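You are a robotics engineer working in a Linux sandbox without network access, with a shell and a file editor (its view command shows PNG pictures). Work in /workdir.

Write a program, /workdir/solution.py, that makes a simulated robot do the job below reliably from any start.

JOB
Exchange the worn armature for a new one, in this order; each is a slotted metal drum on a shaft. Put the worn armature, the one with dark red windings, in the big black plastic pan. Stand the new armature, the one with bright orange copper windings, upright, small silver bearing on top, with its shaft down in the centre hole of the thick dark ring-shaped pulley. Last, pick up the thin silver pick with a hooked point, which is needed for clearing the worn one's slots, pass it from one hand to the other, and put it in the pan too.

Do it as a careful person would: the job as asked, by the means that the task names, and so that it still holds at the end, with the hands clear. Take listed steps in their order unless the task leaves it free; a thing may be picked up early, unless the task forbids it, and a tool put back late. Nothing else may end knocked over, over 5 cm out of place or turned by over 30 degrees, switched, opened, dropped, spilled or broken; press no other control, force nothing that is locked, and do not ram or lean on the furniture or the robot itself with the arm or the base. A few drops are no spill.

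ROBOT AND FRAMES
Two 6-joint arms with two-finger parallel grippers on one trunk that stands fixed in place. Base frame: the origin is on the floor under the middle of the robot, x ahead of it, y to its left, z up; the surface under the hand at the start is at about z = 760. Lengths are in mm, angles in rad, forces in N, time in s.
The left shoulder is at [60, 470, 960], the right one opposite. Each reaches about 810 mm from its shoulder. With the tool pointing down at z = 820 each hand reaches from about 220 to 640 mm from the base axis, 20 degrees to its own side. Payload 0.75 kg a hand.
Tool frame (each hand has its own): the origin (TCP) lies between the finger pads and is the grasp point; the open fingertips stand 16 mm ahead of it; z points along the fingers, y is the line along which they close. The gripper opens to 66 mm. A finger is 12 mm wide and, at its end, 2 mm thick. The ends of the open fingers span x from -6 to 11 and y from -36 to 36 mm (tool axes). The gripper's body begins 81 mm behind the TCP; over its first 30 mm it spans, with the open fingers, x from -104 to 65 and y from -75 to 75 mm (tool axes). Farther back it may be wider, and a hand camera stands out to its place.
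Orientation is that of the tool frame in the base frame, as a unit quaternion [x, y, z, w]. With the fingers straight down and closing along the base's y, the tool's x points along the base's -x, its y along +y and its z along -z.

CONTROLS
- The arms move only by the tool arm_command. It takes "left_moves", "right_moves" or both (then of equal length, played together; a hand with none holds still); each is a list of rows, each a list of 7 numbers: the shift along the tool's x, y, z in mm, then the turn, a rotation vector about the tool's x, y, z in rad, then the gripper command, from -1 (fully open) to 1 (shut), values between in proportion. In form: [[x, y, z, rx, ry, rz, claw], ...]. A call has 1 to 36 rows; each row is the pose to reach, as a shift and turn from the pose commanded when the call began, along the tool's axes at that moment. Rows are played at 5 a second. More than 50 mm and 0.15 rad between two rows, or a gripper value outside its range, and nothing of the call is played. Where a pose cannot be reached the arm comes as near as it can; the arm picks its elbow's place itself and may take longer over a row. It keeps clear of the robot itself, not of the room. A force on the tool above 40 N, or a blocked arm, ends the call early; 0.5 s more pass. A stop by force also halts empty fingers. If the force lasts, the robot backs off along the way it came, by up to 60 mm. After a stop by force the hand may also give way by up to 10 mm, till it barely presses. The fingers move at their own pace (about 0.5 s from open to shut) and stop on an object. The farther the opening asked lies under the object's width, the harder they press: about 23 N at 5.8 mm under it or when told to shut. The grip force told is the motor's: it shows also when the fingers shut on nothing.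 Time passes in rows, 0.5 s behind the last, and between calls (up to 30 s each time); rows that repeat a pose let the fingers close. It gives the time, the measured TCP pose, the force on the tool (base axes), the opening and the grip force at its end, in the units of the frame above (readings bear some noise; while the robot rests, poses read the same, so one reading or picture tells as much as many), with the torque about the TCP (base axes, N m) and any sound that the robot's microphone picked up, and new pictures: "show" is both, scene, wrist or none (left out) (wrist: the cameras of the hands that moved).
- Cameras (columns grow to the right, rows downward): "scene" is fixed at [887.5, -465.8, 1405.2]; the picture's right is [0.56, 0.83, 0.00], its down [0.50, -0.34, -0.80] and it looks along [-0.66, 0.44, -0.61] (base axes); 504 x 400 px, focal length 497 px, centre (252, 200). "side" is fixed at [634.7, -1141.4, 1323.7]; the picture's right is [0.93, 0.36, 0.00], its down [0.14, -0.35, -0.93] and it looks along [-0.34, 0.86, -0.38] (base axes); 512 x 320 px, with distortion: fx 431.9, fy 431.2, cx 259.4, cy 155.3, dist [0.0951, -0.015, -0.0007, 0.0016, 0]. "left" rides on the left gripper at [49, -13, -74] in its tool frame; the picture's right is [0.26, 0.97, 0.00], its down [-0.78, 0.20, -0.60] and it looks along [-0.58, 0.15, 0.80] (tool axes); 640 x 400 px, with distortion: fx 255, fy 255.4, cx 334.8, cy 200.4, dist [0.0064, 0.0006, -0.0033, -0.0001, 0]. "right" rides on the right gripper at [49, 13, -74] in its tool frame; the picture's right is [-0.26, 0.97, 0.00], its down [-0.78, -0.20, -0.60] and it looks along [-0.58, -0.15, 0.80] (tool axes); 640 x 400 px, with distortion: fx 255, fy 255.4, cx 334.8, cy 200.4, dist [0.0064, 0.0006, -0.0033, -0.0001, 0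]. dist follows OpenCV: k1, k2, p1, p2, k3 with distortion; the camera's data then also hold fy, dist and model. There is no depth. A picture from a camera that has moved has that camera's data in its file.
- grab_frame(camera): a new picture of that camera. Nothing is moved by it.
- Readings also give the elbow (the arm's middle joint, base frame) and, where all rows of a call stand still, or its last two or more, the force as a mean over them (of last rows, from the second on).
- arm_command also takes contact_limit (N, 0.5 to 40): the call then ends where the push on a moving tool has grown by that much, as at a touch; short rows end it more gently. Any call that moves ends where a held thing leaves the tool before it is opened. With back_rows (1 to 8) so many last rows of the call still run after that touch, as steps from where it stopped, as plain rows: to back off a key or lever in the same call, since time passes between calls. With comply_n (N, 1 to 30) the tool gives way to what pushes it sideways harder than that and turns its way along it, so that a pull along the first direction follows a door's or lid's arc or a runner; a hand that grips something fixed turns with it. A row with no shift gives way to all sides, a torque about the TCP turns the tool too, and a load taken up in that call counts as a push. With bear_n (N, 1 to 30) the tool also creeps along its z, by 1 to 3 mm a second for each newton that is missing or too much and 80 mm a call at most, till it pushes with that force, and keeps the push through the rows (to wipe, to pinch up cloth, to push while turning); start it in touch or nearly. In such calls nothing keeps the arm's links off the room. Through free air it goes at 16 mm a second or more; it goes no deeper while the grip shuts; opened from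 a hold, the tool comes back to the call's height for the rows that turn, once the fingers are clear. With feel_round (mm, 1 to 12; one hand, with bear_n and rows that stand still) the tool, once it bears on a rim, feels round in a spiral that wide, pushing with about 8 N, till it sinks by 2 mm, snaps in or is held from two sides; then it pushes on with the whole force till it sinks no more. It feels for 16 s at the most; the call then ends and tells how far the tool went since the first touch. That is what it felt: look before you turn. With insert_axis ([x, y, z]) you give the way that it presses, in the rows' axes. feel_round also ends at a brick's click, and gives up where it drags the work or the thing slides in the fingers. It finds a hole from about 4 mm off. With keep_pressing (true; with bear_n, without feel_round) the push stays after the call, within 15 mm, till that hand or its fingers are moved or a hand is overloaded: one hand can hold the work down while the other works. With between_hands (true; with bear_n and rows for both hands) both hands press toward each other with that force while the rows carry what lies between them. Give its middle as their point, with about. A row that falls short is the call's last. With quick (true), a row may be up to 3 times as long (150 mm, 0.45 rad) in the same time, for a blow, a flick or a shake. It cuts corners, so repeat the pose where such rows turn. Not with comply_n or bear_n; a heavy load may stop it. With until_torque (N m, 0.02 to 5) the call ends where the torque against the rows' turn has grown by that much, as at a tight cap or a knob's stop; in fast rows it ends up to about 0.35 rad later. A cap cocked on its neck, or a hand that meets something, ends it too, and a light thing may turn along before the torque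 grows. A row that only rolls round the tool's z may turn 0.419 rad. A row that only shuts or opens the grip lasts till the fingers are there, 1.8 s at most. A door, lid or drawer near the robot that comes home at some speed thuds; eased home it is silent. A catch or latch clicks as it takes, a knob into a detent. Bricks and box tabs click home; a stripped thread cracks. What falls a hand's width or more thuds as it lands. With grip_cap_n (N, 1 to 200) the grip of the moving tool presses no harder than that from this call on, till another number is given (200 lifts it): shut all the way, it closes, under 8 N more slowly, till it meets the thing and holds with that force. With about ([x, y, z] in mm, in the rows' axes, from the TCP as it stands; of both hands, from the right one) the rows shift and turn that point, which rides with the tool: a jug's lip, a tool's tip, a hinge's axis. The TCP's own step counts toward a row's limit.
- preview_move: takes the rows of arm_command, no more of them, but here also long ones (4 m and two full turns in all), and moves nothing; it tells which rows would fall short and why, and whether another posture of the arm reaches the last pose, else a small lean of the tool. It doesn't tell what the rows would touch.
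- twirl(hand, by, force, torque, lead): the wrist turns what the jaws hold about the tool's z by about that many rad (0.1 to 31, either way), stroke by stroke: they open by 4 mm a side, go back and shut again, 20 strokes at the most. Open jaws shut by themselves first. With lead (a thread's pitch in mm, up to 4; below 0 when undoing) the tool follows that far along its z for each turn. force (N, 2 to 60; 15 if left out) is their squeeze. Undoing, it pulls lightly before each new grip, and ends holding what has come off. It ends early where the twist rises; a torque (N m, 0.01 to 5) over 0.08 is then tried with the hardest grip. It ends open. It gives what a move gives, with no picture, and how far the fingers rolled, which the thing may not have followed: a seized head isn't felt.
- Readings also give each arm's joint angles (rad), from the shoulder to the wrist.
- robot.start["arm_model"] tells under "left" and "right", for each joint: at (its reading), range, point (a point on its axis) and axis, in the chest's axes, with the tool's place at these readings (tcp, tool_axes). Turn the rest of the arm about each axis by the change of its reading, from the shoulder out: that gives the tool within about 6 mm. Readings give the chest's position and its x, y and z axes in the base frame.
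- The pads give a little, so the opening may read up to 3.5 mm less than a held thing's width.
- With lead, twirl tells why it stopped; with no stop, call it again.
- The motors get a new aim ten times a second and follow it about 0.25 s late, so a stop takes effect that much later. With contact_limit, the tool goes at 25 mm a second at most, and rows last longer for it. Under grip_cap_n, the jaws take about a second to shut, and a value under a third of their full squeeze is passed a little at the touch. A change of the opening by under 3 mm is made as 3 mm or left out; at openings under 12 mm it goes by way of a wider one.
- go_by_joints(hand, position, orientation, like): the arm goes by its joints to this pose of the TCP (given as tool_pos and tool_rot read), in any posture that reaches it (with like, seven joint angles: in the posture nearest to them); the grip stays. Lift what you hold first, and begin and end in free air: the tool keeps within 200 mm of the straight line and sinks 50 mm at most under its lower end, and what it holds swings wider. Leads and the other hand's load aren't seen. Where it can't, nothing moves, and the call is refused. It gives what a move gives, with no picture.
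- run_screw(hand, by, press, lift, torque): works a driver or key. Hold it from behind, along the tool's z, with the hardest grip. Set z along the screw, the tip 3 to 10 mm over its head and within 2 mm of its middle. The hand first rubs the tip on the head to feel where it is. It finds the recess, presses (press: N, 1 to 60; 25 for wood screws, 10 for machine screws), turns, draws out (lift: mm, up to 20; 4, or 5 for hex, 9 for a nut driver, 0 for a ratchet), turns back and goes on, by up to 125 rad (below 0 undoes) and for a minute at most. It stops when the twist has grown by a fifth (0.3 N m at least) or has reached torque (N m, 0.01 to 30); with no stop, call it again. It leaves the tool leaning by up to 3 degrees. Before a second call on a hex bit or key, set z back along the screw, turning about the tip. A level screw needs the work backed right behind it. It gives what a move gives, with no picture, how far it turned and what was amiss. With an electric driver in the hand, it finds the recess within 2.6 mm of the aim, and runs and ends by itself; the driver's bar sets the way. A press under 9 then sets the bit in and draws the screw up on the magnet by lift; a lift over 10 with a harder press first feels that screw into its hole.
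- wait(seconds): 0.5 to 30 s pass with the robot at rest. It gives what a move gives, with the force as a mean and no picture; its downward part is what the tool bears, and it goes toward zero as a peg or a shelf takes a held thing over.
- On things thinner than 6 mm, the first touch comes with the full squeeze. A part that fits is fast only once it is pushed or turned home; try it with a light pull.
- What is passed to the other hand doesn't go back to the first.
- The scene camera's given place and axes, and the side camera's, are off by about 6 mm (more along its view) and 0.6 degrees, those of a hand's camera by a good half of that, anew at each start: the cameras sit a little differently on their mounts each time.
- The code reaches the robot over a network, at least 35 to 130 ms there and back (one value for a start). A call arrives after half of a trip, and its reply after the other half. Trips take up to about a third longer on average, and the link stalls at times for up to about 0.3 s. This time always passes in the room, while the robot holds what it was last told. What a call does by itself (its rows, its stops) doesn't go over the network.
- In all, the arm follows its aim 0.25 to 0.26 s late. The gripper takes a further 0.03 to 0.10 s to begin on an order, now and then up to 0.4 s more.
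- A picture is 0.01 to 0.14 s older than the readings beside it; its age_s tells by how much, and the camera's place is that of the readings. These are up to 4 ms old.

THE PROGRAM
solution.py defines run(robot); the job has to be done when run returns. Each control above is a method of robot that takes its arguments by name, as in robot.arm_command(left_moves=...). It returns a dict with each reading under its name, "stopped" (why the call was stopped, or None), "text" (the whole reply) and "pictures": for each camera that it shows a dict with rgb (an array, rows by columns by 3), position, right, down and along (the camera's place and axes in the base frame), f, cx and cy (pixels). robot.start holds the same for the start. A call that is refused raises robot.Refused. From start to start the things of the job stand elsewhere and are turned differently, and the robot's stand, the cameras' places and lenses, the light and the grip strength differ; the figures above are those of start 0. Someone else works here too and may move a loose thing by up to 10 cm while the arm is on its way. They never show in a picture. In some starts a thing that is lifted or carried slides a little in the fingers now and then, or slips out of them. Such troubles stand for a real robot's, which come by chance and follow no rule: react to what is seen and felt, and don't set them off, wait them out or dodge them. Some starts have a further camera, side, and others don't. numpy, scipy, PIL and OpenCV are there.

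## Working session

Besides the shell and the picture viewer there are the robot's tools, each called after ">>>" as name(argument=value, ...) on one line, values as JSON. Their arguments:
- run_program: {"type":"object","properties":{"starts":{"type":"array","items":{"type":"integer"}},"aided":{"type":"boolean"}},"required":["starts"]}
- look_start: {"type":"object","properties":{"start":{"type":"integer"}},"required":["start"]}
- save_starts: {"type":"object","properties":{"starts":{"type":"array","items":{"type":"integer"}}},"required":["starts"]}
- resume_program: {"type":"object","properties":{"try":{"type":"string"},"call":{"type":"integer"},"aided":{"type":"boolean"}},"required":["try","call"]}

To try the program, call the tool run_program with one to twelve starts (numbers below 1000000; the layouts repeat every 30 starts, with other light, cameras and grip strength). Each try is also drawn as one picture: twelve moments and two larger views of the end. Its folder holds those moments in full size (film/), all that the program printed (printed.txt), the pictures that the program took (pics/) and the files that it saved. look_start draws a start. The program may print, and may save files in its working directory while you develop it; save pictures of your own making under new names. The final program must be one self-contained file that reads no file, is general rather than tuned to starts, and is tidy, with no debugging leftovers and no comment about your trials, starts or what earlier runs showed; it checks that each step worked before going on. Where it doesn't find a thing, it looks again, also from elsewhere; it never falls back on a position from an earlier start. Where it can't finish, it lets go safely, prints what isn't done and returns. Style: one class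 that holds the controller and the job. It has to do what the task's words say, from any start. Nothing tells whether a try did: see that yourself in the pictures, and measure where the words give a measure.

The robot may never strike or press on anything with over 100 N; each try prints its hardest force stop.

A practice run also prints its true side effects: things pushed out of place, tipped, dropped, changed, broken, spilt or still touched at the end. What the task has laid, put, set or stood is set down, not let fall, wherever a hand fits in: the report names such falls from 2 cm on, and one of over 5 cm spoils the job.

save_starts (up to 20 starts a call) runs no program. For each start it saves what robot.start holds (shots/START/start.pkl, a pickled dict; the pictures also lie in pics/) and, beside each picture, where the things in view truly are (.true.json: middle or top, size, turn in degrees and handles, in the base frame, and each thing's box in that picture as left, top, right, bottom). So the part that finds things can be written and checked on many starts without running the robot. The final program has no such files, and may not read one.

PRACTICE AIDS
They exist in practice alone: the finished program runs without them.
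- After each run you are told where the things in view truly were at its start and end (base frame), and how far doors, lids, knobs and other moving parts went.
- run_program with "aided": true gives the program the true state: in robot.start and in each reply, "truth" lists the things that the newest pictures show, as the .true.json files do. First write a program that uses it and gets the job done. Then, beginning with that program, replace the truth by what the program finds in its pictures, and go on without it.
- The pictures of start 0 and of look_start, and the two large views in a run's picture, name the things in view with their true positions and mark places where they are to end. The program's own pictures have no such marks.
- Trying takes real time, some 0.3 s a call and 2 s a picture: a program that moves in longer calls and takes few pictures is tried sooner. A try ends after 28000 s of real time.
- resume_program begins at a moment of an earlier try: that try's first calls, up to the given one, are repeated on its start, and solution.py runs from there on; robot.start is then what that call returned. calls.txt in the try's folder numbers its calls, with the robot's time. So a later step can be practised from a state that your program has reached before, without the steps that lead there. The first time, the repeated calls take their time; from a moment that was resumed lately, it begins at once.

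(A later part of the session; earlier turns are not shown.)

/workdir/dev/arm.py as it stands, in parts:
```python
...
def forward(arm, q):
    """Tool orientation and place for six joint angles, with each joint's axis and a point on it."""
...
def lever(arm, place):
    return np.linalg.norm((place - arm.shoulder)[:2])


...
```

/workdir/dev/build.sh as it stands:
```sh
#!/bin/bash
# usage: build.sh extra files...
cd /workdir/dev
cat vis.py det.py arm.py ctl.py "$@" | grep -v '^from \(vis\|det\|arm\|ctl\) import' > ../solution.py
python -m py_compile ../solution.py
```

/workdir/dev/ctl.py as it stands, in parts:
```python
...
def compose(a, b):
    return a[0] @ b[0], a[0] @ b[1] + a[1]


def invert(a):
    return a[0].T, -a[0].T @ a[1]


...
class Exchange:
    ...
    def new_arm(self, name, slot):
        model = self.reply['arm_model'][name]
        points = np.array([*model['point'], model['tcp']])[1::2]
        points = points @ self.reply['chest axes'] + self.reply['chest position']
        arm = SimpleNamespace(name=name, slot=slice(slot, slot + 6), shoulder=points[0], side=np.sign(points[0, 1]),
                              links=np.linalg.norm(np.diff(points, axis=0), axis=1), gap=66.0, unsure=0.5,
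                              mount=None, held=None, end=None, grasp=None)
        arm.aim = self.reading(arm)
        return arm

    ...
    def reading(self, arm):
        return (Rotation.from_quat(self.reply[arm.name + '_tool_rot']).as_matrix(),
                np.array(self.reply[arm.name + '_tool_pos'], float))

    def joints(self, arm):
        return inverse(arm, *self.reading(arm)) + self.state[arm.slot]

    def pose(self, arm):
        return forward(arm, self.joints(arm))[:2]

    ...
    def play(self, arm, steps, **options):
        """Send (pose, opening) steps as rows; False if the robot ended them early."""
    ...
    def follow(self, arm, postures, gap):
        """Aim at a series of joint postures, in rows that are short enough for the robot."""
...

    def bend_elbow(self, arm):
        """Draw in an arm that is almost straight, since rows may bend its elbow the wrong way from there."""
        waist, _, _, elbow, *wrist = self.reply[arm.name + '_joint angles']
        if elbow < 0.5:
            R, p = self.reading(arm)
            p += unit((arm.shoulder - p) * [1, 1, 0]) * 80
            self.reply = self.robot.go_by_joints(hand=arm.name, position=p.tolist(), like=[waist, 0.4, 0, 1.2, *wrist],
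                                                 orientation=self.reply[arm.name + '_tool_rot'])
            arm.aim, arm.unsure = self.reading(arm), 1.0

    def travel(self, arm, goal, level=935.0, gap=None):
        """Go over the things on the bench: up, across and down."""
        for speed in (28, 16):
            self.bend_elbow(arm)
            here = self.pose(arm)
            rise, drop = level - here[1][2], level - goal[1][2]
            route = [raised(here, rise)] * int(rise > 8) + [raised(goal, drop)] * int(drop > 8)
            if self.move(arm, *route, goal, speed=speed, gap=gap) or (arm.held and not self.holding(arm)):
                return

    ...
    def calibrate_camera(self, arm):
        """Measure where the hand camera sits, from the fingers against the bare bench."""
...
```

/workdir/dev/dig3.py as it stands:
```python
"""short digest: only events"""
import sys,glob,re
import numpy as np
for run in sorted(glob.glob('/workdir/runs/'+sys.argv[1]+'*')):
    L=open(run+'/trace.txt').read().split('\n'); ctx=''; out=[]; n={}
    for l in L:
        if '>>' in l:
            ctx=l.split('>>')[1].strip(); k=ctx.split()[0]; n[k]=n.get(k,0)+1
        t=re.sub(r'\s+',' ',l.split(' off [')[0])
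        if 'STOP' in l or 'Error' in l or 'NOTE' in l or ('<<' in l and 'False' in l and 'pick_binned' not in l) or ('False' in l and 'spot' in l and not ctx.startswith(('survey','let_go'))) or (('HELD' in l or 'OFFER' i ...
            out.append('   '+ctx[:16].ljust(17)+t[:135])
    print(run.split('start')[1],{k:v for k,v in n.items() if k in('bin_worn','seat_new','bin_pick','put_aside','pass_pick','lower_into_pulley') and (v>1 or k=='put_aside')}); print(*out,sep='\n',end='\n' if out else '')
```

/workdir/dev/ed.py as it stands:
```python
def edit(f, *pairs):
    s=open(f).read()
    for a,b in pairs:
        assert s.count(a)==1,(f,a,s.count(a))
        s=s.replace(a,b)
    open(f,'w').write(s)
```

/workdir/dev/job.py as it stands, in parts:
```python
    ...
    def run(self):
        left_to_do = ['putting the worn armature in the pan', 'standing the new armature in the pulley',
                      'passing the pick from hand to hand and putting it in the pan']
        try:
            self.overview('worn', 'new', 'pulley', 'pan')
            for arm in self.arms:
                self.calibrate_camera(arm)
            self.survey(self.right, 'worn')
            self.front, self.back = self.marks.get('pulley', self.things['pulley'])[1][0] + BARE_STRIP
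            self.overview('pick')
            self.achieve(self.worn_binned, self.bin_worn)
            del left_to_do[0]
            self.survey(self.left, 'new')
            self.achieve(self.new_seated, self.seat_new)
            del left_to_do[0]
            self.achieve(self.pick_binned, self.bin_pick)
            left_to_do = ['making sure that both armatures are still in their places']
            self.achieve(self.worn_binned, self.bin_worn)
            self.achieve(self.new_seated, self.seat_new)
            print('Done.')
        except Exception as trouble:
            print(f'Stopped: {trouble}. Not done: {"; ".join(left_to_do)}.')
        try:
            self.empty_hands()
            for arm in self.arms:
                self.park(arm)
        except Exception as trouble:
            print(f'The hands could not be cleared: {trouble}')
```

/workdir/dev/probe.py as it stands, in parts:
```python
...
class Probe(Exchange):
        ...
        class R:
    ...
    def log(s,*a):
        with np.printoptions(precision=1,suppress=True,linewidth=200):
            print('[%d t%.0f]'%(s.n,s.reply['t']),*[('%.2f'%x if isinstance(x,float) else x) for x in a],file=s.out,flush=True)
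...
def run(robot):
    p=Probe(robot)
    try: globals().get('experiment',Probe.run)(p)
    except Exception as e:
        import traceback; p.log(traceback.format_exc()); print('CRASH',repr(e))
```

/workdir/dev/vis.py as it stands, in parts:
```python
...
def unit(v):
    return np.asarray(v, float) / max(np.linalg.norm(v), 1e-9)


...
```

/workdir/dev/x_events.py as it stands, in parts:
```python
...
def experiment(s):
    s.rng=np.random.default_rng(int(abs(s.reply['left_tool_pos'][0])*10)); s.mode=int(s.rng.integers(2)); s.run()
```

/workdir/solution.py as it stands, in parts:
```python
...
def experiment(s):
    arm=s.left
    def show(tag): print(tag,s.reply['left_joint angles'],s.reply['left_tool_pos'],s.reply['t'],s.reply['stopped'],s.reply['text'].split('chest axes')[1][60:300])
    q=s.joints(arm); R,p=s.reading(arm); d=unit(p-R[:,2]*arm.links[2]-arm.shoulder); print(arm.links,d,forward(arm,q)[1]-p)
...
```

>>> run_program(starts=[332], aided=true)

```text
start 332: the program ran to its end; ended at 2 s after 24 calls; force stops 0; side effects: none; picture: runs/045_start332/film.png
truly, at the start (base frame, mm): armature middle [438.0, -172.0, 815.0], turned 28.0 degrees; drain pan middle [374.0, -364.0, 789.0], turned -12.0 degrees; new armature middle [337.0, 91.0, 815.0], turned 83.0 degrees; pulley bore top [470.0, -50.0, 763.0], turned -90.0 degrees; hook pick middle [331.0, -94.0, 764.0], turned -139.0 degrees; new armature bearing middle [337.0, 91.0, 859.0], turned to 0.0 degrees (shut 0.0, open 360.0); armature bearing middle [438.0, -172.0, 859.0], turned to -0.0 degrees (shut 0.0, open 360.0); slot wedge middle [422.0, -142.0, 814.0], turned 28.0 degrees; slot wedge middle [432.0, -138.0, 814.0], turned 28.0 degrees; slot wedge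 middle [413.0, -148.0, 814.0], turned 28.0 degrees; pulley middle [470.0, -50.0, 778.0], turned -90.0 degrees; pulley bearing middle [470.0, -50.0, 781.0], turned to -0.0 degrees (shut 0.0, open 360.0); slot wedge middle [407.0, -157.0, 814.0], turned 28.0 degrees; scorched slot wedge middle [404.0, -178.0, 829.0], turned 28.0 degrees; scorched slot wedge middle [423.0, -203.0, 829.0], turned 28.0 degrees; slot wedge middle [444.0, -206.0, 814.0], turned 28.0 degrees
truly, at the end (base frame, mm): armature middle [438.0, -172.0, 815.0], turned 28.0 degrees; drain pan middle [374.0, -364.0, 789.0], turned -12.0 degrees; new armature middle [337.0, 91.0, 815.0], turned 83.0 degrees; pulley bore top [470.0, -50.0, 763.0], turned -90.0 degrees; hook pick middle [331.0, -94.0, 764.0], turned -139.0 degrees; new armature bearing middle [337.0, 91.0, 859.0], turned to 0.0 degrees (shut 0.0, open 360.0); armature bearing middle [438.0, -172.0, 859.0], turned to -0.0 degrees (shut 0.0, open 360.0); slot wedge middle [422.0, -142.0, 814.0], turned 28.0 degrees; slot wedge middle [432.0, -138.0, 814.0], turned 28.0 degrees; slot wedge middle [413.0, -148.0, 814.0], turned 28.0 degrees; pulley middle [470.0, -50.0, 778.0], turned -90.0 degrees; pulley bearing middle [470.0, -50.0, 781.0], turned to -0.0 degrees (shut 0.0, open 360.0); slot wedge middle [407.0, -157.0, 814.0], turned 28.0 degrees; scorched slot wedge middle [404.0, -178.0, 829.0], turned 28.0 degrees; scorched slot wedge middle [423.0, -203.0, 829.0], turned 28.0 degrees; slot wedge middle [444.0, -206.0, 814.0], turned 28.0 degrees
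truly, parts that move: new armature bearing turns from 0 (shut) to 360 (open) degrees: 0 at the start, 0 to 0 on the way, 0 at the end; armature bearing turns from 0 (shut) to 360 (open) degrees: -0 at the start, -0 to -0 on the way, -0 at the end; pulley bearing turns from 0 (shut) to 360 (open) degrees: -0 at the start, -0 to -0 on the way, -0 at the end
 of the arm reaches the last pose)
3 elbow0 left hand would fall short: row 1 (row 1: the arm is stretched; short by 3.0 mm and 0.0 rad; another posture of the arm reaches the last pose)
3 up left hand would fall short: row 1 (row 1: the arm is stretched; short by 3.0 mm and 0.0 rad; another posture of the arm reaches the last pose)
3 down left hand would fall short: row 1 (row 1: the arm is stretched; short by 3.0 mm and 0.0 rad; another posture of the arm reaches the last pose)
3 wrist- left hand would fall short: row 1 (row 1: the arm is stretched; short by 3.0 mm and 0.0 rad; another posture of the arm reaches the last pose)
8 none left hand would fall short: row 1, 2 (row 1: the arm is stretched; short by 7.0 mm and 0.0 rad; another posture of the arm reaches the last pose)
8 elbow left hand would fall short: row 1, 2, 3 (row 1: the arm is stretched; short by 7.0 mm and 0.0 rad; another posture of the arm reaches the last pose)
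8 elbow0 left hand would fall short: row 1, 2 (row 1: the arm is stretched; short by 7.0 mm and 0.0 rad; another posture of the arm reaches the last pose)
8 up left hand would fall short: row 1, 2 (row 1: the arm is stretched; short by 7.0 mm and 0.0 rad; another posture of the arm reaches the last pose)
8 down left hand would fall short: row 1, 2 (row 1: the arm is stretched; short by 7.0 mm and 0.0 rad; another posture of the arm reaches the last pose)
8 wrist- left hand would fall short: row 1, 2 (row 1: the arm is stretched; short by 7.0 mm and 0.0 rad; another posture of the arm reaches the last pose)
20 none left hand would fall short: row 1, 2 (row 1: the arm is stretched; short by 20.0 mm and 0.0 rad; another posture of the arm reaches the last pose)
20 elbow left hand would fall short: row 1, 2, 3 (row 1: the arm is stretched; short by 20.0 mm and 0.0 rad; another posture of the arm reaches the last pose)
20 elbow0 left hand would fall short: row 1, 2, 3 (row 1: the arm is stretched; short by 20.0 mm and 0.0 rad; another posture of the arm reaches the last pose)
20 up left hand would fall short: row 1, 2 (row 1: the arm is stretched; short by 20.0 mm and 0.0 rad; another posture of the arm reaches the last pose)
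20 down left hand would fall short: row 1, 2 (row 1: the arm is stretched; short by 20.0 mm and 0.0 rad; another posture of the arm reaches the last pose)
20 wrist- left hand would fall short: row 1, 2 (row 1: the arm is stretched; short by 20.0 mm and 0.0 rad; another posture of the arm reaches the last pose)
```

```bash
cd /workdir/runs && head -9 045_start332/printed.txt | cut -c1-260; cat 044_start332/calls.txt
```

```text
[305.85261684 299.99848839 199.74914268] [ 0.49316164 -0.78146271  0.38224028] [-0.39026898  0.61841926 -0.30249012]
0 none every row is in reach
0 elbow every row is in reach
0 elbow0 every row is in reach
0 up every row is in reach
0 down every row is in reach
0 wrist- every row is in reach
3 none left hand would fall short: row 1 (row 1: the arm is stretched; short by 3.0 mm and 0.0 rad; another posture of the arm reaches the last pose)
3 elbow left hand would fall short: row 1 (row 1: the arm is stretched; short by 3.0 mm and 0.0 rad; another posture of the arm reaches the last pose)
1 1.1 s arm_command
2 2.5 s arm_command
3 7.6 s arm_command
```

```bash
cd /workdir/dev && cat > x_first.py <<'E'
def experiment(s):
    arm=s.left
    def show(tag): print(tag,s.reply['left_joint angles'][1:6:2],s.reply['left_tool_pos'],s.reply['t'],s.reply['stopped'],s.reply['text'].split('chest axes')[1][58:300].replace('\n','|'))
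    def go(tag,*steps):
        arm.aim=s.reading(arm); q=s.joints(arm); R,p=arm.aim; d=unit(p-R[:,2]*arm.links[2]-arm.shoulder); M=forward(arm,q)[:2]
        F=lambda dq,r=0:(lambda P:(P[0],P[1]+d*r))(compose(arm.aim,compose(invert(M),forward(arm,q+[0,dq[0],dq[1],0,dq[2],0])[:2])))
        s.play(arm,[(F(dq,r),66) for dq,r in steps]); show(tag)
    show('start')
    Z=(0,0,0)
    go('out',(Z,8),(Z,8),(Z,8))
    go('elbow',((0,0.12,0),0),((0,0.12,0),0))
    go('fold',*[(np.array([-0.4,0.8,-0.4])*k,0) for k in (0.4,0.7,1,1)])
    go('out',*[(Z,k) for k in (15,30,45,60,70,80)])
    go('fold',*[(np.array([-0.4,0.8,-0.4])*k,0) for k in (0.4,0.7,1,1)])
E
./build.sh job.py probe.py x_first.py
```

```text
(no output)
```

>>> run_program(starts=[332], aided=true)

```text
start 332: the program ran to its end; ended at 6 s after 5 calls; force stops 0; side effects: none; picture: runs/046_start332/film.png
truly, at the start (base frame, mm): armature middle [438.0, -172.0, 815.0], turned 28.0 degrees; drain pan middle [374.0, -364.0, 789.0], turned -12.0 degrees; new armature middle [337.0, 91.0, 815.0], turned 83.0 degrees; pulley bore top [470.0, -50.0, 763.0], turned -90.0 degrees; hook pick middle [331.0, -94.0, 764.0], turned -139.0 degrees; new armature bearing middle [337.0, 91.0, 859.0], turned to 0.0 degrees (shut 0.0, open 360.0); armature bearing middle [438.0, -172.0, 859.0], turned to -0.0 degrees (shut 0.0, open 360.0); slot wedge middle [422.0, -142.0, 814.0], turned 28.0 degrees; slot wedge middle [432.0, -138.0, 814.0], turned 28.0 degrees; slot wedge middle [413.0, -148.0, 814.0], turned 28.0 degrees; pulley middle [470.0, -50.0, 778.0], turned -90.0 degrees; pulley bearing middle [470.0, -50.0, 781.0], turned to -0.0 degrees (shut 0.0, open 360.0); slot wedge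 middle [407.0, -157.0, 814.0], turned 28.0 degrees; scorched slot wedge middle [404.0, -178.0, 829.0], turned 28.0 degrees; scorched slot wedge middle [423.0, -203.0, 829.0], turned 28.0 degrees; slot wedge middle [444.0, -206.0, 814.0], turned 28.0 degrees
truly, at the end (base frame, mm): armature middle [438.0, -172.0, 815.0], turned 28.0 degrees; drain pan middle [374.0, -364.0, 789.0], turned -12.0 degrees; new armature middle [337.0, 91.0, 815.0], turned 83.0 degrees; pulley bore top [470.0, -50.0, 763.0], turned -90.0 degrees; hook pick middle [331.0, -94.0, 764.0], turned -139.0 degrees; new armature bearing middle [337.0, 91.0, 859.0], turned to 0.0 degrees (shut 0.0, open 360.0); pulley middle [470.0, -50.0, 778.0], turned -90.0 degrees; pulley bearing middle [470.0, -50.0, 781.0], turned to -0.0 degrees (shut 0.0, open 360.0); slot wedge middle [422.0, -142.0, 814.0], turned 28.0 degrees; slot wedge middle [432.0, -138.0, 814.0], turned 28.0 degrees; slot wedge middle [413.0, -148.0, 814.0], turned 28.0 degrees; slot wedge middle [407.0, -157.0, 814.0], turned 28.0 degrees; armature bearing middle [438.0, -172.0, 859.0], turned to -0.0 degrees (shut 0.0, open 360.0); scorched slot wedge middle [404.0, -178.0, 829.0], turned 28.0 degrees; scorched slot wedge middle [423.0, -203.0, 829.0], turned 28.0 degrees; socket wrench middle [584.0, 0.0, 768.0], turned 4.0 degrees
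truly, parts that move: new armature bearing turns from 0 (shut) to 360 (open) degrees: 0 at the start, 0 to 0 on the way, 0 at the end; armature bearing turns from 0 (shut) to 360 (open) degrees: -0 at the start, -0 to -0 on the way, -0 at the end; pulley bearing turns from 0 (shut) to 360 (open) degrees: -0 at the start, -0 to -0 on the way, -0 at the end
start [0.995, 0.169, 2.016] [354.9, 3.3, 992.1] 0.0 None ]]
out [0.998, 0.166, 2.018] [354.9, 3.3, 991.7] 0.8 None 
elbow [0.949, 0.405, 1.955] [347.6, 14.9, 954.3] 1.8 None 
fold [0.56, 1.203, 1.555] [310.5, 73.2, 928.2] 3.2 None 
out [0.977, 0.298, 2.018] [348.4, 14.7, 968.1] 5.0 None 
fold [0.6, 1.11, 1.607] [316.9, 63.7, 935.3] 6.4 None
```

```bash
cd /workdir/dev && python - <<'E'
from ed import edit
s=open('ctl.py').read()
a=s.index("    def bend_elbow(self, arm):"); b=s.index("    def travel(self")
new='''    def bend_elbow(self, arm):
        """Bend an almost straight arm by its elbow alone, since a move inwards could fold it the wrong way."""
        q = self.joints(arm)
        for turns in [[0.12]] + [[-0.04, -0.08, -0.1], [0.05, 0.18]] * 3:
            if self.reply[arm.name + '_joint angles'][3] < 0.3:
                self.follow(arm, [q + [0, 0, turn, 0, 0, 0] for turn in turns], arm.gap)

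'''
s=s[:a]+new+s[b:]
s=s.replace("            self.bend_elbow(arm)\n            here","            here")
open('ctl.py','w').write(s)
edit('job.py',("                self.calibrate_camera(arm)\n","                self.bend_elbow(arm)\n                self.calibrate_camera(arm)\n"))
E
cat > x_first.py <<'E'
def experiment(s):
    arm=s.left
    def show(tag): print(tag,s.reply['left_joint angles'][1:6:2],s.reply['left_tool_pos'],s.reply['t'],s.reply['stopped'],'oor' if 'out of reach' in s.reply['text'] else '')
    f=s.follow
    def g(*a):
        r=f(*a); show('   follow'); return r
    s.follow=g
    show('start'); q=s.joints(arm); R,p=arm.aim; d=unit(p-R[:,2]*arm.links[2]-arm.shoulder)
    s.play(arm,[((R,p-d*1.2),66)]*2); show('wrong')
    s.bend_elbow(arm); show('bent')
    for k in range(3):
        s.follow(arm,[q+[0,0.02*j,-0.04*j,0,0.02*j,0] for j in (0,1,2,2.5)],66)
        R,p=arm.aim
        s.play(arm,[(forward(arm,q+[0,0.04,-0.2,0,0.04,0])[:2],66)]*2); show('wrong?')
        s.bend_elbow(arm); show('bent')
    s.calibrate_camera(arm); show('cal')
E
./build.sh job.py probe.py x_first.py
```

```text
(no output)
```

>>> run_program(starts=[332], aided=true)

```text
start 332: the program ran to its end; ended at 32 s after 21 calls; force stops 0; side effects: none; picture: runs/047_start332/film.png
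truly, at the start (base frame, mm): armature middle [438.0, -172.0, 815.0], turned 28.0 degrees; drain pan middle [374.0, -364.0, 789.0], turned -12.0 degrees; new armature middle [337.0, 91.0, 815.0], turned 83.0 degrees; pulley bore top [470.0, -50.0, 763.0], turned -90.0 degrees; hook pick middle [331.0, -94.0, 764.0], turned -139.0 degrees; new armature bearing middle [337.0, 91.0, 859.0], turned to 0.0 degrees (shut 0.0, open 360.0); armature bearing middle [438.0, -172.0, 859.0], turned to -0.0 degrees (shut 0.0, open 360.0); slot wedge middle [422.0, -142.0, 814.0], turned 28.0 degrees; slot wedge middle [432.0, -138.0, 814.0], turned 28.0 degrees; slot wedge middle [413.0, -148.0, 814.0], turned 28.0 degrees; pulley middle [470.0, -50.0, 778.0], turned -90.0 degrees; pulley bearing middle [470.0, -50.0, 781.0], turned to -0.0 degrees (shut 0.0, open 360.0); slot wedge middle [407.0, -157.0, 814.0], turned 28.0 degrees; scorched slot wedge middle [404.0, -178.0, 829.0], turned 28.0 degrees; scorched slot wedge middle [423.0, -203.0, 829.0], turned 28.0 degrees; slot wedge middle [444.0, -206.0, 814.0], turned 28.0 degrees
truly, at the end (base frame, mm): armature middle [438.0, -172.0, 815.0], turned 28.0 degrees; drain pan middle [374.0, -364.0, 789.0], turned -12.0 degrees; new armature middle [337.0, 91.0, 815.0], turned 83.0 degrees; pulley bore top [470.0, -50.0, 763.0], turned -90.0 degrees; hook pick middle [331.0, -94.0, 764.0], turned -139.0 degrees; armature bearing middle [438.0, -172.0, 859.0], turned to -0.0 degrees (shut 0.0, open 360.0); slot wedge middle [444.0, -206.0, 814.0], turned 28.0 degrees; screwdriver middle [720.0, -301.0, 778.0], turned 17.0 degrees; long nose pliers handle middle [732.0, -328.0, 770.0], turned to 0.0 degrees (shut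 0.0, open 32.0); long nose pliers middle [745.0, -341.0, 770.0], turned 14.0 degrees; deep socket middle [692.0, -195.0, 773.0], turned -129.0 degrees; extension bar middle [664.0, -156.0, 770.0], turned -164.0 degrees; wire scrap middle [595.0, -116.0, 766.0], turned -82.0 degrees
truly, parts that move: new armature bearing turns from 0 (shut) to 360 (open) degrees: 0 at the start, 0 to 0 on the way, 0 at the end; armature bearing turns from 0 (shut) to 360 (open) degrees: -0 at the start, -0 to -0 on the way, -0 at the end; pulley bearing turns from 0 (shut) to 360 (open) degrees: -0 at the start, -0 to -0 on the way, -0 at the end; long nose pliers handle turns from 0 (shut) to 32 (open) degrees: 0 at the start, 0 to 0 on the way, 0 at the end
start [0.995, 0.169, 2.016] [354.9, 3.3, 992.1] 0.0 None 
wrong [1.009, 0.145, 2.028] [354.9, 3.4, 991.7] 1.0 None 
   follow [1.108, 0.042, 2.14] [348.1, 14.0, 966.1] 2.0 None 
   follow [0.99, 0.134, 1.986] [359.1, -3.7, 1004.6] 3.6 None 
   follow [1.143, 0.035, 2.183] [343.9, 20.4, 950.4] 5.0 None 
   follow [1.009, 0.068, 2.018] [358.9, -2.4, 1012.1] 6.6 None 
   follow [1.108, 0.035, 2.143] [348.2, 14.2, 967.6] 7.8 None oor
   follow [0.972, 0.202, 1.958] [359.5, -3.2, 996.6] 9.2 None 
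   follow [0.937, 0.494, 1.937] [343.3, 23.0, 936.4] 10.6 None 
bent [0.937, 0.494, 1.937] [343.3, 23.0, 936.4] 10.6 None 
   follow [0.958, 0.248, 1.981] [354.9, 4.6, 991.7] 12.4 None 
wrong? [0.955, 0.215, 1.939] [360.9, -4.8, 1001.7] 13.4 None 
   follow [0.934, 0.391, 1.913] [354.0, 6.9, 964.8] 14.6 None 
bent [0.934, 0.391, 1.913] [354.0, 6.9, 964.8] 14.6 None 
   follow [0.972, 0.215, 1.993] [355.4, 3.9, 992.6] 16.2 None 
wrong? [1.011, 0.038, 2.019] [360.0, -3.1, 1019.0] 17.2 None 
   follow [1.056, 0.035, 2.073] [355.6, 3.6, 995.1] 18.0 None oor
   follow [0.937, 0.164, 1.915] [366.0, -10.5, 1026.8] 19.4 None 
   follow [0.871, 0.546, 1.855] [348.5, 15.6, 955.2] 20.8 None 
bent [0.871, 0.546, 1.855] [348.5, 15.6, 955.2] 20.8 None 
   follow [0.953, 0.257, 1.974] [354.7, 3.9, 991.3] 22.4 None 
wrong? [0.941, 0.25, 1.927] [359.6, -4.2, 1000.7] 23.4 None 
   follow [0.918, 0.414, 1.908] [352.3, 7.9, 966.9] 24.6 None 
bent [0.918, 0.414, 1.908] [352.3, 7.9, 966.9] 24.6 None 
   follow [-0.232, 2.178, 1.213] [309.1, 559.4, 956.0] 31.4 None 
cal [-0.232, 2.178, 1.213] [309.1, 559.4, 956.0] 31.4 None
```

```bash
cd /workdir/dev && python - <<'E'
s=open('ctl.py').read()
a=s.index("    def bend_elbow(self, arm):"); b=s.index("    def travel(self")
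new='''    def bend_elbow(self, arm):
        """Stretch an almost straight arm and bend its elbow alone, since a move inwards could fold it the wrong way."""
        q = self.joints(arm)
        for _ in range(8):
            if self.reply[arm.name + '_joint angles'][3] < 0.3:
                for turns in ((-0.04, -0.08, -0.1), (0.05, 0.18)):
                    self.follow(arm, [q + [0, 0, turn, 0, 0, 0] for turn in turns], arm.gap)

'''
s=s[:a]+new+s[b:]
open('ctl.py','w').write(s)
E
./build.sh job.py probe.py; awk 'length>120' vis.py det.py arm.py ctl.py job.py
```

```text
(no output)
```

>>> run_program(starts=[332,362,392], aided=true)

```text
start 332: the program ran to its end; ended at 261 s after 136 calls; force stops 0; side effects: none; picture: runs/048_start332/film.png
truly, at the start (base frame, mm): armature middle [438.0, -172.0, 815.0], turned 28.0 degrees; drain pan middle [374.0, -364.0, 789.0], turned -12.0 degrees; new armature middle [337.0, 91.0, 815.0], turned 83.0 degrees; pulley bore top [470.0, -50.0, 763.0], turned -90.0 degrees; hook pick middle [331.0, -94.0, 764.0], turned -139.0 degrees; new armature bearing middle [337.0, 91.0, 859.0], turned to 0.0 degrees (shut 0.0, open 360.0); armature bearing middle [438.0, -172.0, 859.0], turned to -0.0 degrees (shut 0.0, open 360.0); slot wedge middle [422.0, -142.0, 814.0], turned 28.0 degrees; slot wedge middle [432.0, -138.0, 814.0], turned 28.0 degrees; slot wedge middle [413.0, -148.0, 814.0], turned 28.0 degrees; pulley middle [470.0, -50.0, 778.0], turned -90.0 degrees; pulley bearing middle [470.0, -50.0, 781.0], turned to -0.0 degrees (shut 0.0, open 360.0); slot wedge middle [407.0, -157.0, 814.0], turned 28.0 degrees; scorched slot wedge middle [404.0, -178.0, 829.0], turned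 28.0 degrees; scorched slot wedge middle [423.0, -203.0, 829.0], turned 28.0 degrees; slot wedge middle [444.0, -206.0, 814.0], turned 28.0 degrees
truly, at the end (base frame, mm): armature middle [392.0, -374.0, 801.0], turned 14.0 degrees; drain pan middle [376.0, -364.0, 789.0], turned -12.0 degrees; new armature middle [470.0, -50.0, 818.0], turned 112.0 degrees; hook pick middle [320.0, -361.0, 771.0], turned -92.0 degrees; scorched slot wedge middle [392.0, -395.0, 832.0], turned 14.0 degrees; slot wedge middle [371.0, -379.0, 828.0], turned 14.0 degrees; scorched slot wedge middle [381.0, -365.0, 836.0], turned 14.0 degrees; slot wedge middle [370.0, -358.0, 823.0], turned 14.0 degrees; slot wedge middle [373.0, -350.0, 817.0], turned 14.0 degrees; armature bearing middle [427.0, -365.0, 828.0], turned to -0.0 degrees (shut 0.0, open 360.0); slot wedge middle [377.0, -344.0, 809.0], turned 14.0 degrees; slot wedge middle [383.0, -340.0, 800.0], turned 14.0 degrees; slot wedge middle [390.0, -341.0, 792.0], turned 14.0 degrees
truly, parts that move: new armature bearing turns from 0 (shut) to 360 (open) degrees: 0 at the start, 0 to 0 on the way, 0 at the end; armature bearing turns from 0 (shut) to 360 (open) degrees: -0 at the start, -0 to -0 on the way, -0 at the end; pulley bearing turns from 0 (shut) to 360 (open) degrees: -0 at the start, -0 to -0 on the way, 0 at the end; long nose pliers handle turns from 0 (shut) to 32 (open) degrees: 0 at the start, 0 to 0 on the way, 0 at the end; compressor shaft turns from 0 (shut) to 360 (open) degrees: -0 at the start, -0 to -0 on the way, -0 at the end
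Done.

start 362: the program ran to its end; ended at 244 s after 133 calls; force stops 0; side effects: none; picture: runs/048_start362/film.png
truly, at the start (base frame, mm): armature middle [438.0, -172.0, 815.0], turned 28.0 degrees; drain pan middle [374.0, -364.0, 789.0], turned -12.0 degrees; new armature middle [337.0, 91.0, 815.0], turned 83.0 degrees; pulley bore top [470.0, -50.0, 763.0], turned -90.0 degrees; hook pick middle [331.0, -94.0, 764.0], turned -139.0 degrees; new armature bearing middle [337.0, 91.0, 859.0], turned to 0.0 degrees (shut 0.0, open 360.0); pulley middle [470.0, -50.0, 778.0], turned -90.0 degrees; pulley bearing middle [470.0, -50.0, 781.0], turned to -0.0 degrees (shut 0.0, open 360.0); slot wedge middle [422.0, -142.0, 814.0], turned 28.0 degrees; slot wedge middle [432.0, -138.0, 814.0], turned 28.0 degrees; armature bearing middle [438.0, -172.0, 859.0], turned to -0.0 degrees (shut 0.0, open 360.0); slot wedge middle [413.0, -148.0, 814.0], turned 28.0 degrees; slot wedge middle [407.0, -157.0, 814.0], turned 28.0 degrees; scorched slot wedge middle [404.0, -178.0, 829.0], turned 28.0 degrees; compressor shaft middle [626.0, 104.0, 878.0], turned to -0.0 degrees (shut 0.0, open 360.0); scorched slot wedge middle [423.0, -203.0, 829.0], turned 28.0 degrees
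truly, at the end (base frame, mm): armature middle [398.0, -368.0, 801.0], turned 14.0 degrees; drain pan middle [379.0, -364.0, 789.0], turned -12.0 degrees; new armature middle [468.0, -48.0, 818.0], turned 60.0 degrees; hook pick middle [318.0, -357.0, 772.0], turned -91.0 degrees; scorched slot wedge middle [397.0, -389.0, 832.0], turned 14.0 degrees; scorched slot wedge middle [387.0, -360.0, 836.0], turned 14.0 degrees; slot wedge middle [379.0, -344.0, 817.0], turned 14.0 degrees; armature bearing middle [432.0, -360.0, 828.0], turned to 0.0 degrees (shut 0.0, open 360.0); slot wedge middle [383.0, -338.0, 809.0], turned 14.0 degrees; slot wedge middle [389.0, -335.0, 800.0], turned 14.0 degrees
truly, parts that move: new armature bearing turns from 0 (shut) to 360 (open) degrees: 0 at the start, 0 to 0 on the way, -0 at the end; pulley bearing turns from 0 (shut) to 360 (open) degrees: -0 at the start, -0 to -0 on the way, -0 at the end; armature bearing turns from 0 (shut) to 360 (open) degrees: -0 at the start, -0 to -0 on the way, 0 at the end; compressor shaft turns from 0 (shut) to 360 (open) degrees: -0 at the start, -0 to -0 on the way, -0 at the end; long nose pliers handle turns from 0 (shut) to 32 (open) degrees: 0 at the start, 0 to 0 on the way, 0 at the end
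Done.

start 392: the program ran to its end; ended at 258 s after 132 calls; force stops 0; side effects: none; picture: runs/048_start392/film.png
truly, at the start (base frame, mm): armature middle [438.0, -172.0, 815.0], turned 28.0 degrees; drain pan middle [374.0, -364.0, 789.0], turned -12.0 degrees; new armature middle [337.0, 91.0, 815.0], turned 83.0 degrees; pulley bore top [470.0, -50.0, 763.0], turned -90.0 degrees; hook pick middle [331.0, -94.0, 764.0], turned -139.0 degrees; new armature bearing middle [337.0, 91.0, 859.0], turned to 0.0 degrees (shut 0.0, open 360.0); armature bearing middle [438.0, -172.0, 859.0], turned to -0.0 degrees (shut 0.0, open 360.0); pulley middle [470.0, -50.0, 778.0], turned -90.0 degrees; slot wedge middle [422.0, -142.0, 814.0], turned 28.0 degrees; slot wedge middle [432.0, -138.0, 814.0], turned 28.0 degrees; pulley bearing middle [470.0, -50.0, 781.0], turned to -0.0 degrees (shut 0.0, open 360.0); slot wedge middle [413.0, -148.0, 814.0], turned 28.0 degrees; slot wedge middle [407.0, -157.0, 814.0], turned 28.0 degrees; scorched slot wedge middle [404.0, -178.0, 829.0], turned 28.0 degrees; scorched slot wedge middle [423.0, -203.0, 829.0], turned 28.0 degrees; compressor shaft middle [626.0, 104.0, 878.0], turned to -0.0 degrees (shut 0.0, open 360.0)
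truly, at the end (base frame, mm): armature middle [344.0, -360.0, 801.0], turned -16.0 degrees; drain pan middle [378.0, -364.0, 789.0], turned -12.0 degrees; new armature middle [470.0, -51.0, 818.0], turned 146.0 degrees; hook pick middle [434.0, -377.0, 772.0], turned 88.0 degrees; slot wedge middle [355.0, -384.0, 823.0], turned -16.0 degrees; slot wedge middle [361.0, -375.0, 827.0], turned -16.0 degrees; slot wedge middle [349.0, -390.0, 817.0], turned -16.0 degrees; slot wedge middle [365.0, -365.0, 828.0], turned -16.0 degrees; armature bearing middle [310.0, -349.0, 828.0], turned to 0.0 degrees (shut 0.0, open 360.0); slot wedge middle [365.0, -336.0, 816.0], turned -16.0 degrees; scorched slot wedge middle [312.0, -371.0, 787.0], turned -16.0 degrees; slot wedge middle [360.0, -330.0, 809.0], turned -16.0 degrees; slot wedge middle [355.0, -327.0, 800.0], turned -16.0 degrees
truly, parts that move: new armature bearing turns from 0 (shut) to 360 (open) degrees: 0 at the start, 0 to 0 on the way, 0 at the end; armature bearing turns from 0 (shut) to 360 (open) degrees: -0 at the start, -0 to -0 on the way, 0 at the end; pulley bearing turns from 0 (shut) to 360 (open) degrees: -0 at the start, -0 to -0 on the way, -0 at the end; compressor shaft turns from 0 (shut) to 360 (open) degrees: -0 at the start, -0 to -0 on the way, -0 at the end; long nose pliers handle turns from 0 (shut) to 32 (open) degrees: 0 at the start, 0 to 0 on the way, 0 at the end; puller tip slides from -50 (shut) to 20 (open) mm: -0 at the start, -0 to -0 on the way, -0 at the end
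Done.
```

```bash
cd /workdir/dev && cat > x_wrong.py <<'E'
_P=Probe
class Probe(_P):
    fired=False
    def lower_into_pulley(s,arm,R):
        if not s.fired:
            s.fired=True; a=s.rng.uniform(0,6.28); Q,P=s.things['pulley']; s.things['pulley']=Q,P+28*np.array([np.cos(a),np.sin(a),0]); s.log('NOTE event',a,lever(arm,s.pose(arm)[1]))
        return super().lower_into_pulley(arm,R)
def experiment(s):
    s.rng=np.random.default_rng(int(abs(s.reply['left_tool_pos'][0])*10)); s.run()
E
./build.sh job.py probe.py x_wrong.py; head -c 1500 ../runs/048_start332/trace.txt; python dig3.py 048
```

```text
[0 t0] >> overview worn new pulley pan
[5 t6] STOP arm_command chest axes: [[1.0, 0.0, 0.0], [0.0, 1.0, 0.0], [0.0, 0.0, 1.0]]
[10 t20]  move l [310 560 960] err [-0.8 -2.  -3.7] 1.0 F [-11  -4  -2] gap 66.00 bend 1.99 
[12 t23]  move r [ 310 -560  960] err [0.  0.7 2. ] 0.8 F [12 -2  2] gap 66.00 bend 1.98 
[13 t23] >> survey right worn
[14 t29]  move r [ 392 -103 1017] err [ 2.7 -0.5 -9.9] 1.3 F [-12 -17  -8] gap 60.00 bend 0.96 
[15 t29] spot#1 r pulley True [471.1 -51.8 790. ] tilt 0 az 0 (s0.79 w1.15) true [470 -50 778] tilt 0 yaw -90.0 off [ 0.  -0.1 -0.1  0.2 -0.8  0.6]
[15 t29] spot#2 r worn True [ 449.2 -181.   815. ] tilt 0 az 0 (s0.66 w0.98) true [ 438 -172  815] tilt 0 yaw 28.0 off [ 0.1  0.1 -0.  -1.1 -1.1  0.5]
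[16 t34]  move r [ 426 -164 1017] err [-0.   0.5  2.2] 0.4 F [15 13  5] gap 60.00 bend 1.14 
[17 t34] spot#3 r pulley True [475.  -51.4 790. ] tilt 0 az 0 (s0.83 w1.23) true [470 -50 778] tilt 0 yaw -90.0 off [ 0.   0.1 -0.2 -0.5 -1.3 -0.2]
[17 t34] spot#4 r worn True [ 450.9 -172.1  815. ] tilt 0 az 0 (s0.56 w0.74) (s0.55 w0.73) (-) (-) (-) true [ 438 -172  815] tilt 0 yaw 28.0 off [ 0.   0.2 -0.3 -0.5 -1.9 -1.3]
[17 t34] >> locate right pulley
[18 t39]  move r [425 -75 954] err [ 0.7 -0.9 -1.5] 0.3 F [-11 -14  -2] gap 60.00 bend 1.09 
[19 t39] spot#5 r pulley True [477.8 -47.9 790. ] tilt 0 az 0 (s0.78 w1.18) true [470 -50 778] tilt 0 yaw -90.0 off [ 0.1  0.2 -0.3 -0.4 -1.8  0.1]
[19 t39] >> overview pick
[20 t39] >> worn_binned
[20 t39] >> locate right332 {}
   overview worn ne [5 t6] STOP arm_command chest axes: [[1.0, 0.0, 0.0], [0.0, 1.0, 0.0], [0.0, 0.0, 1.0]]
362 {}
392 {}
```

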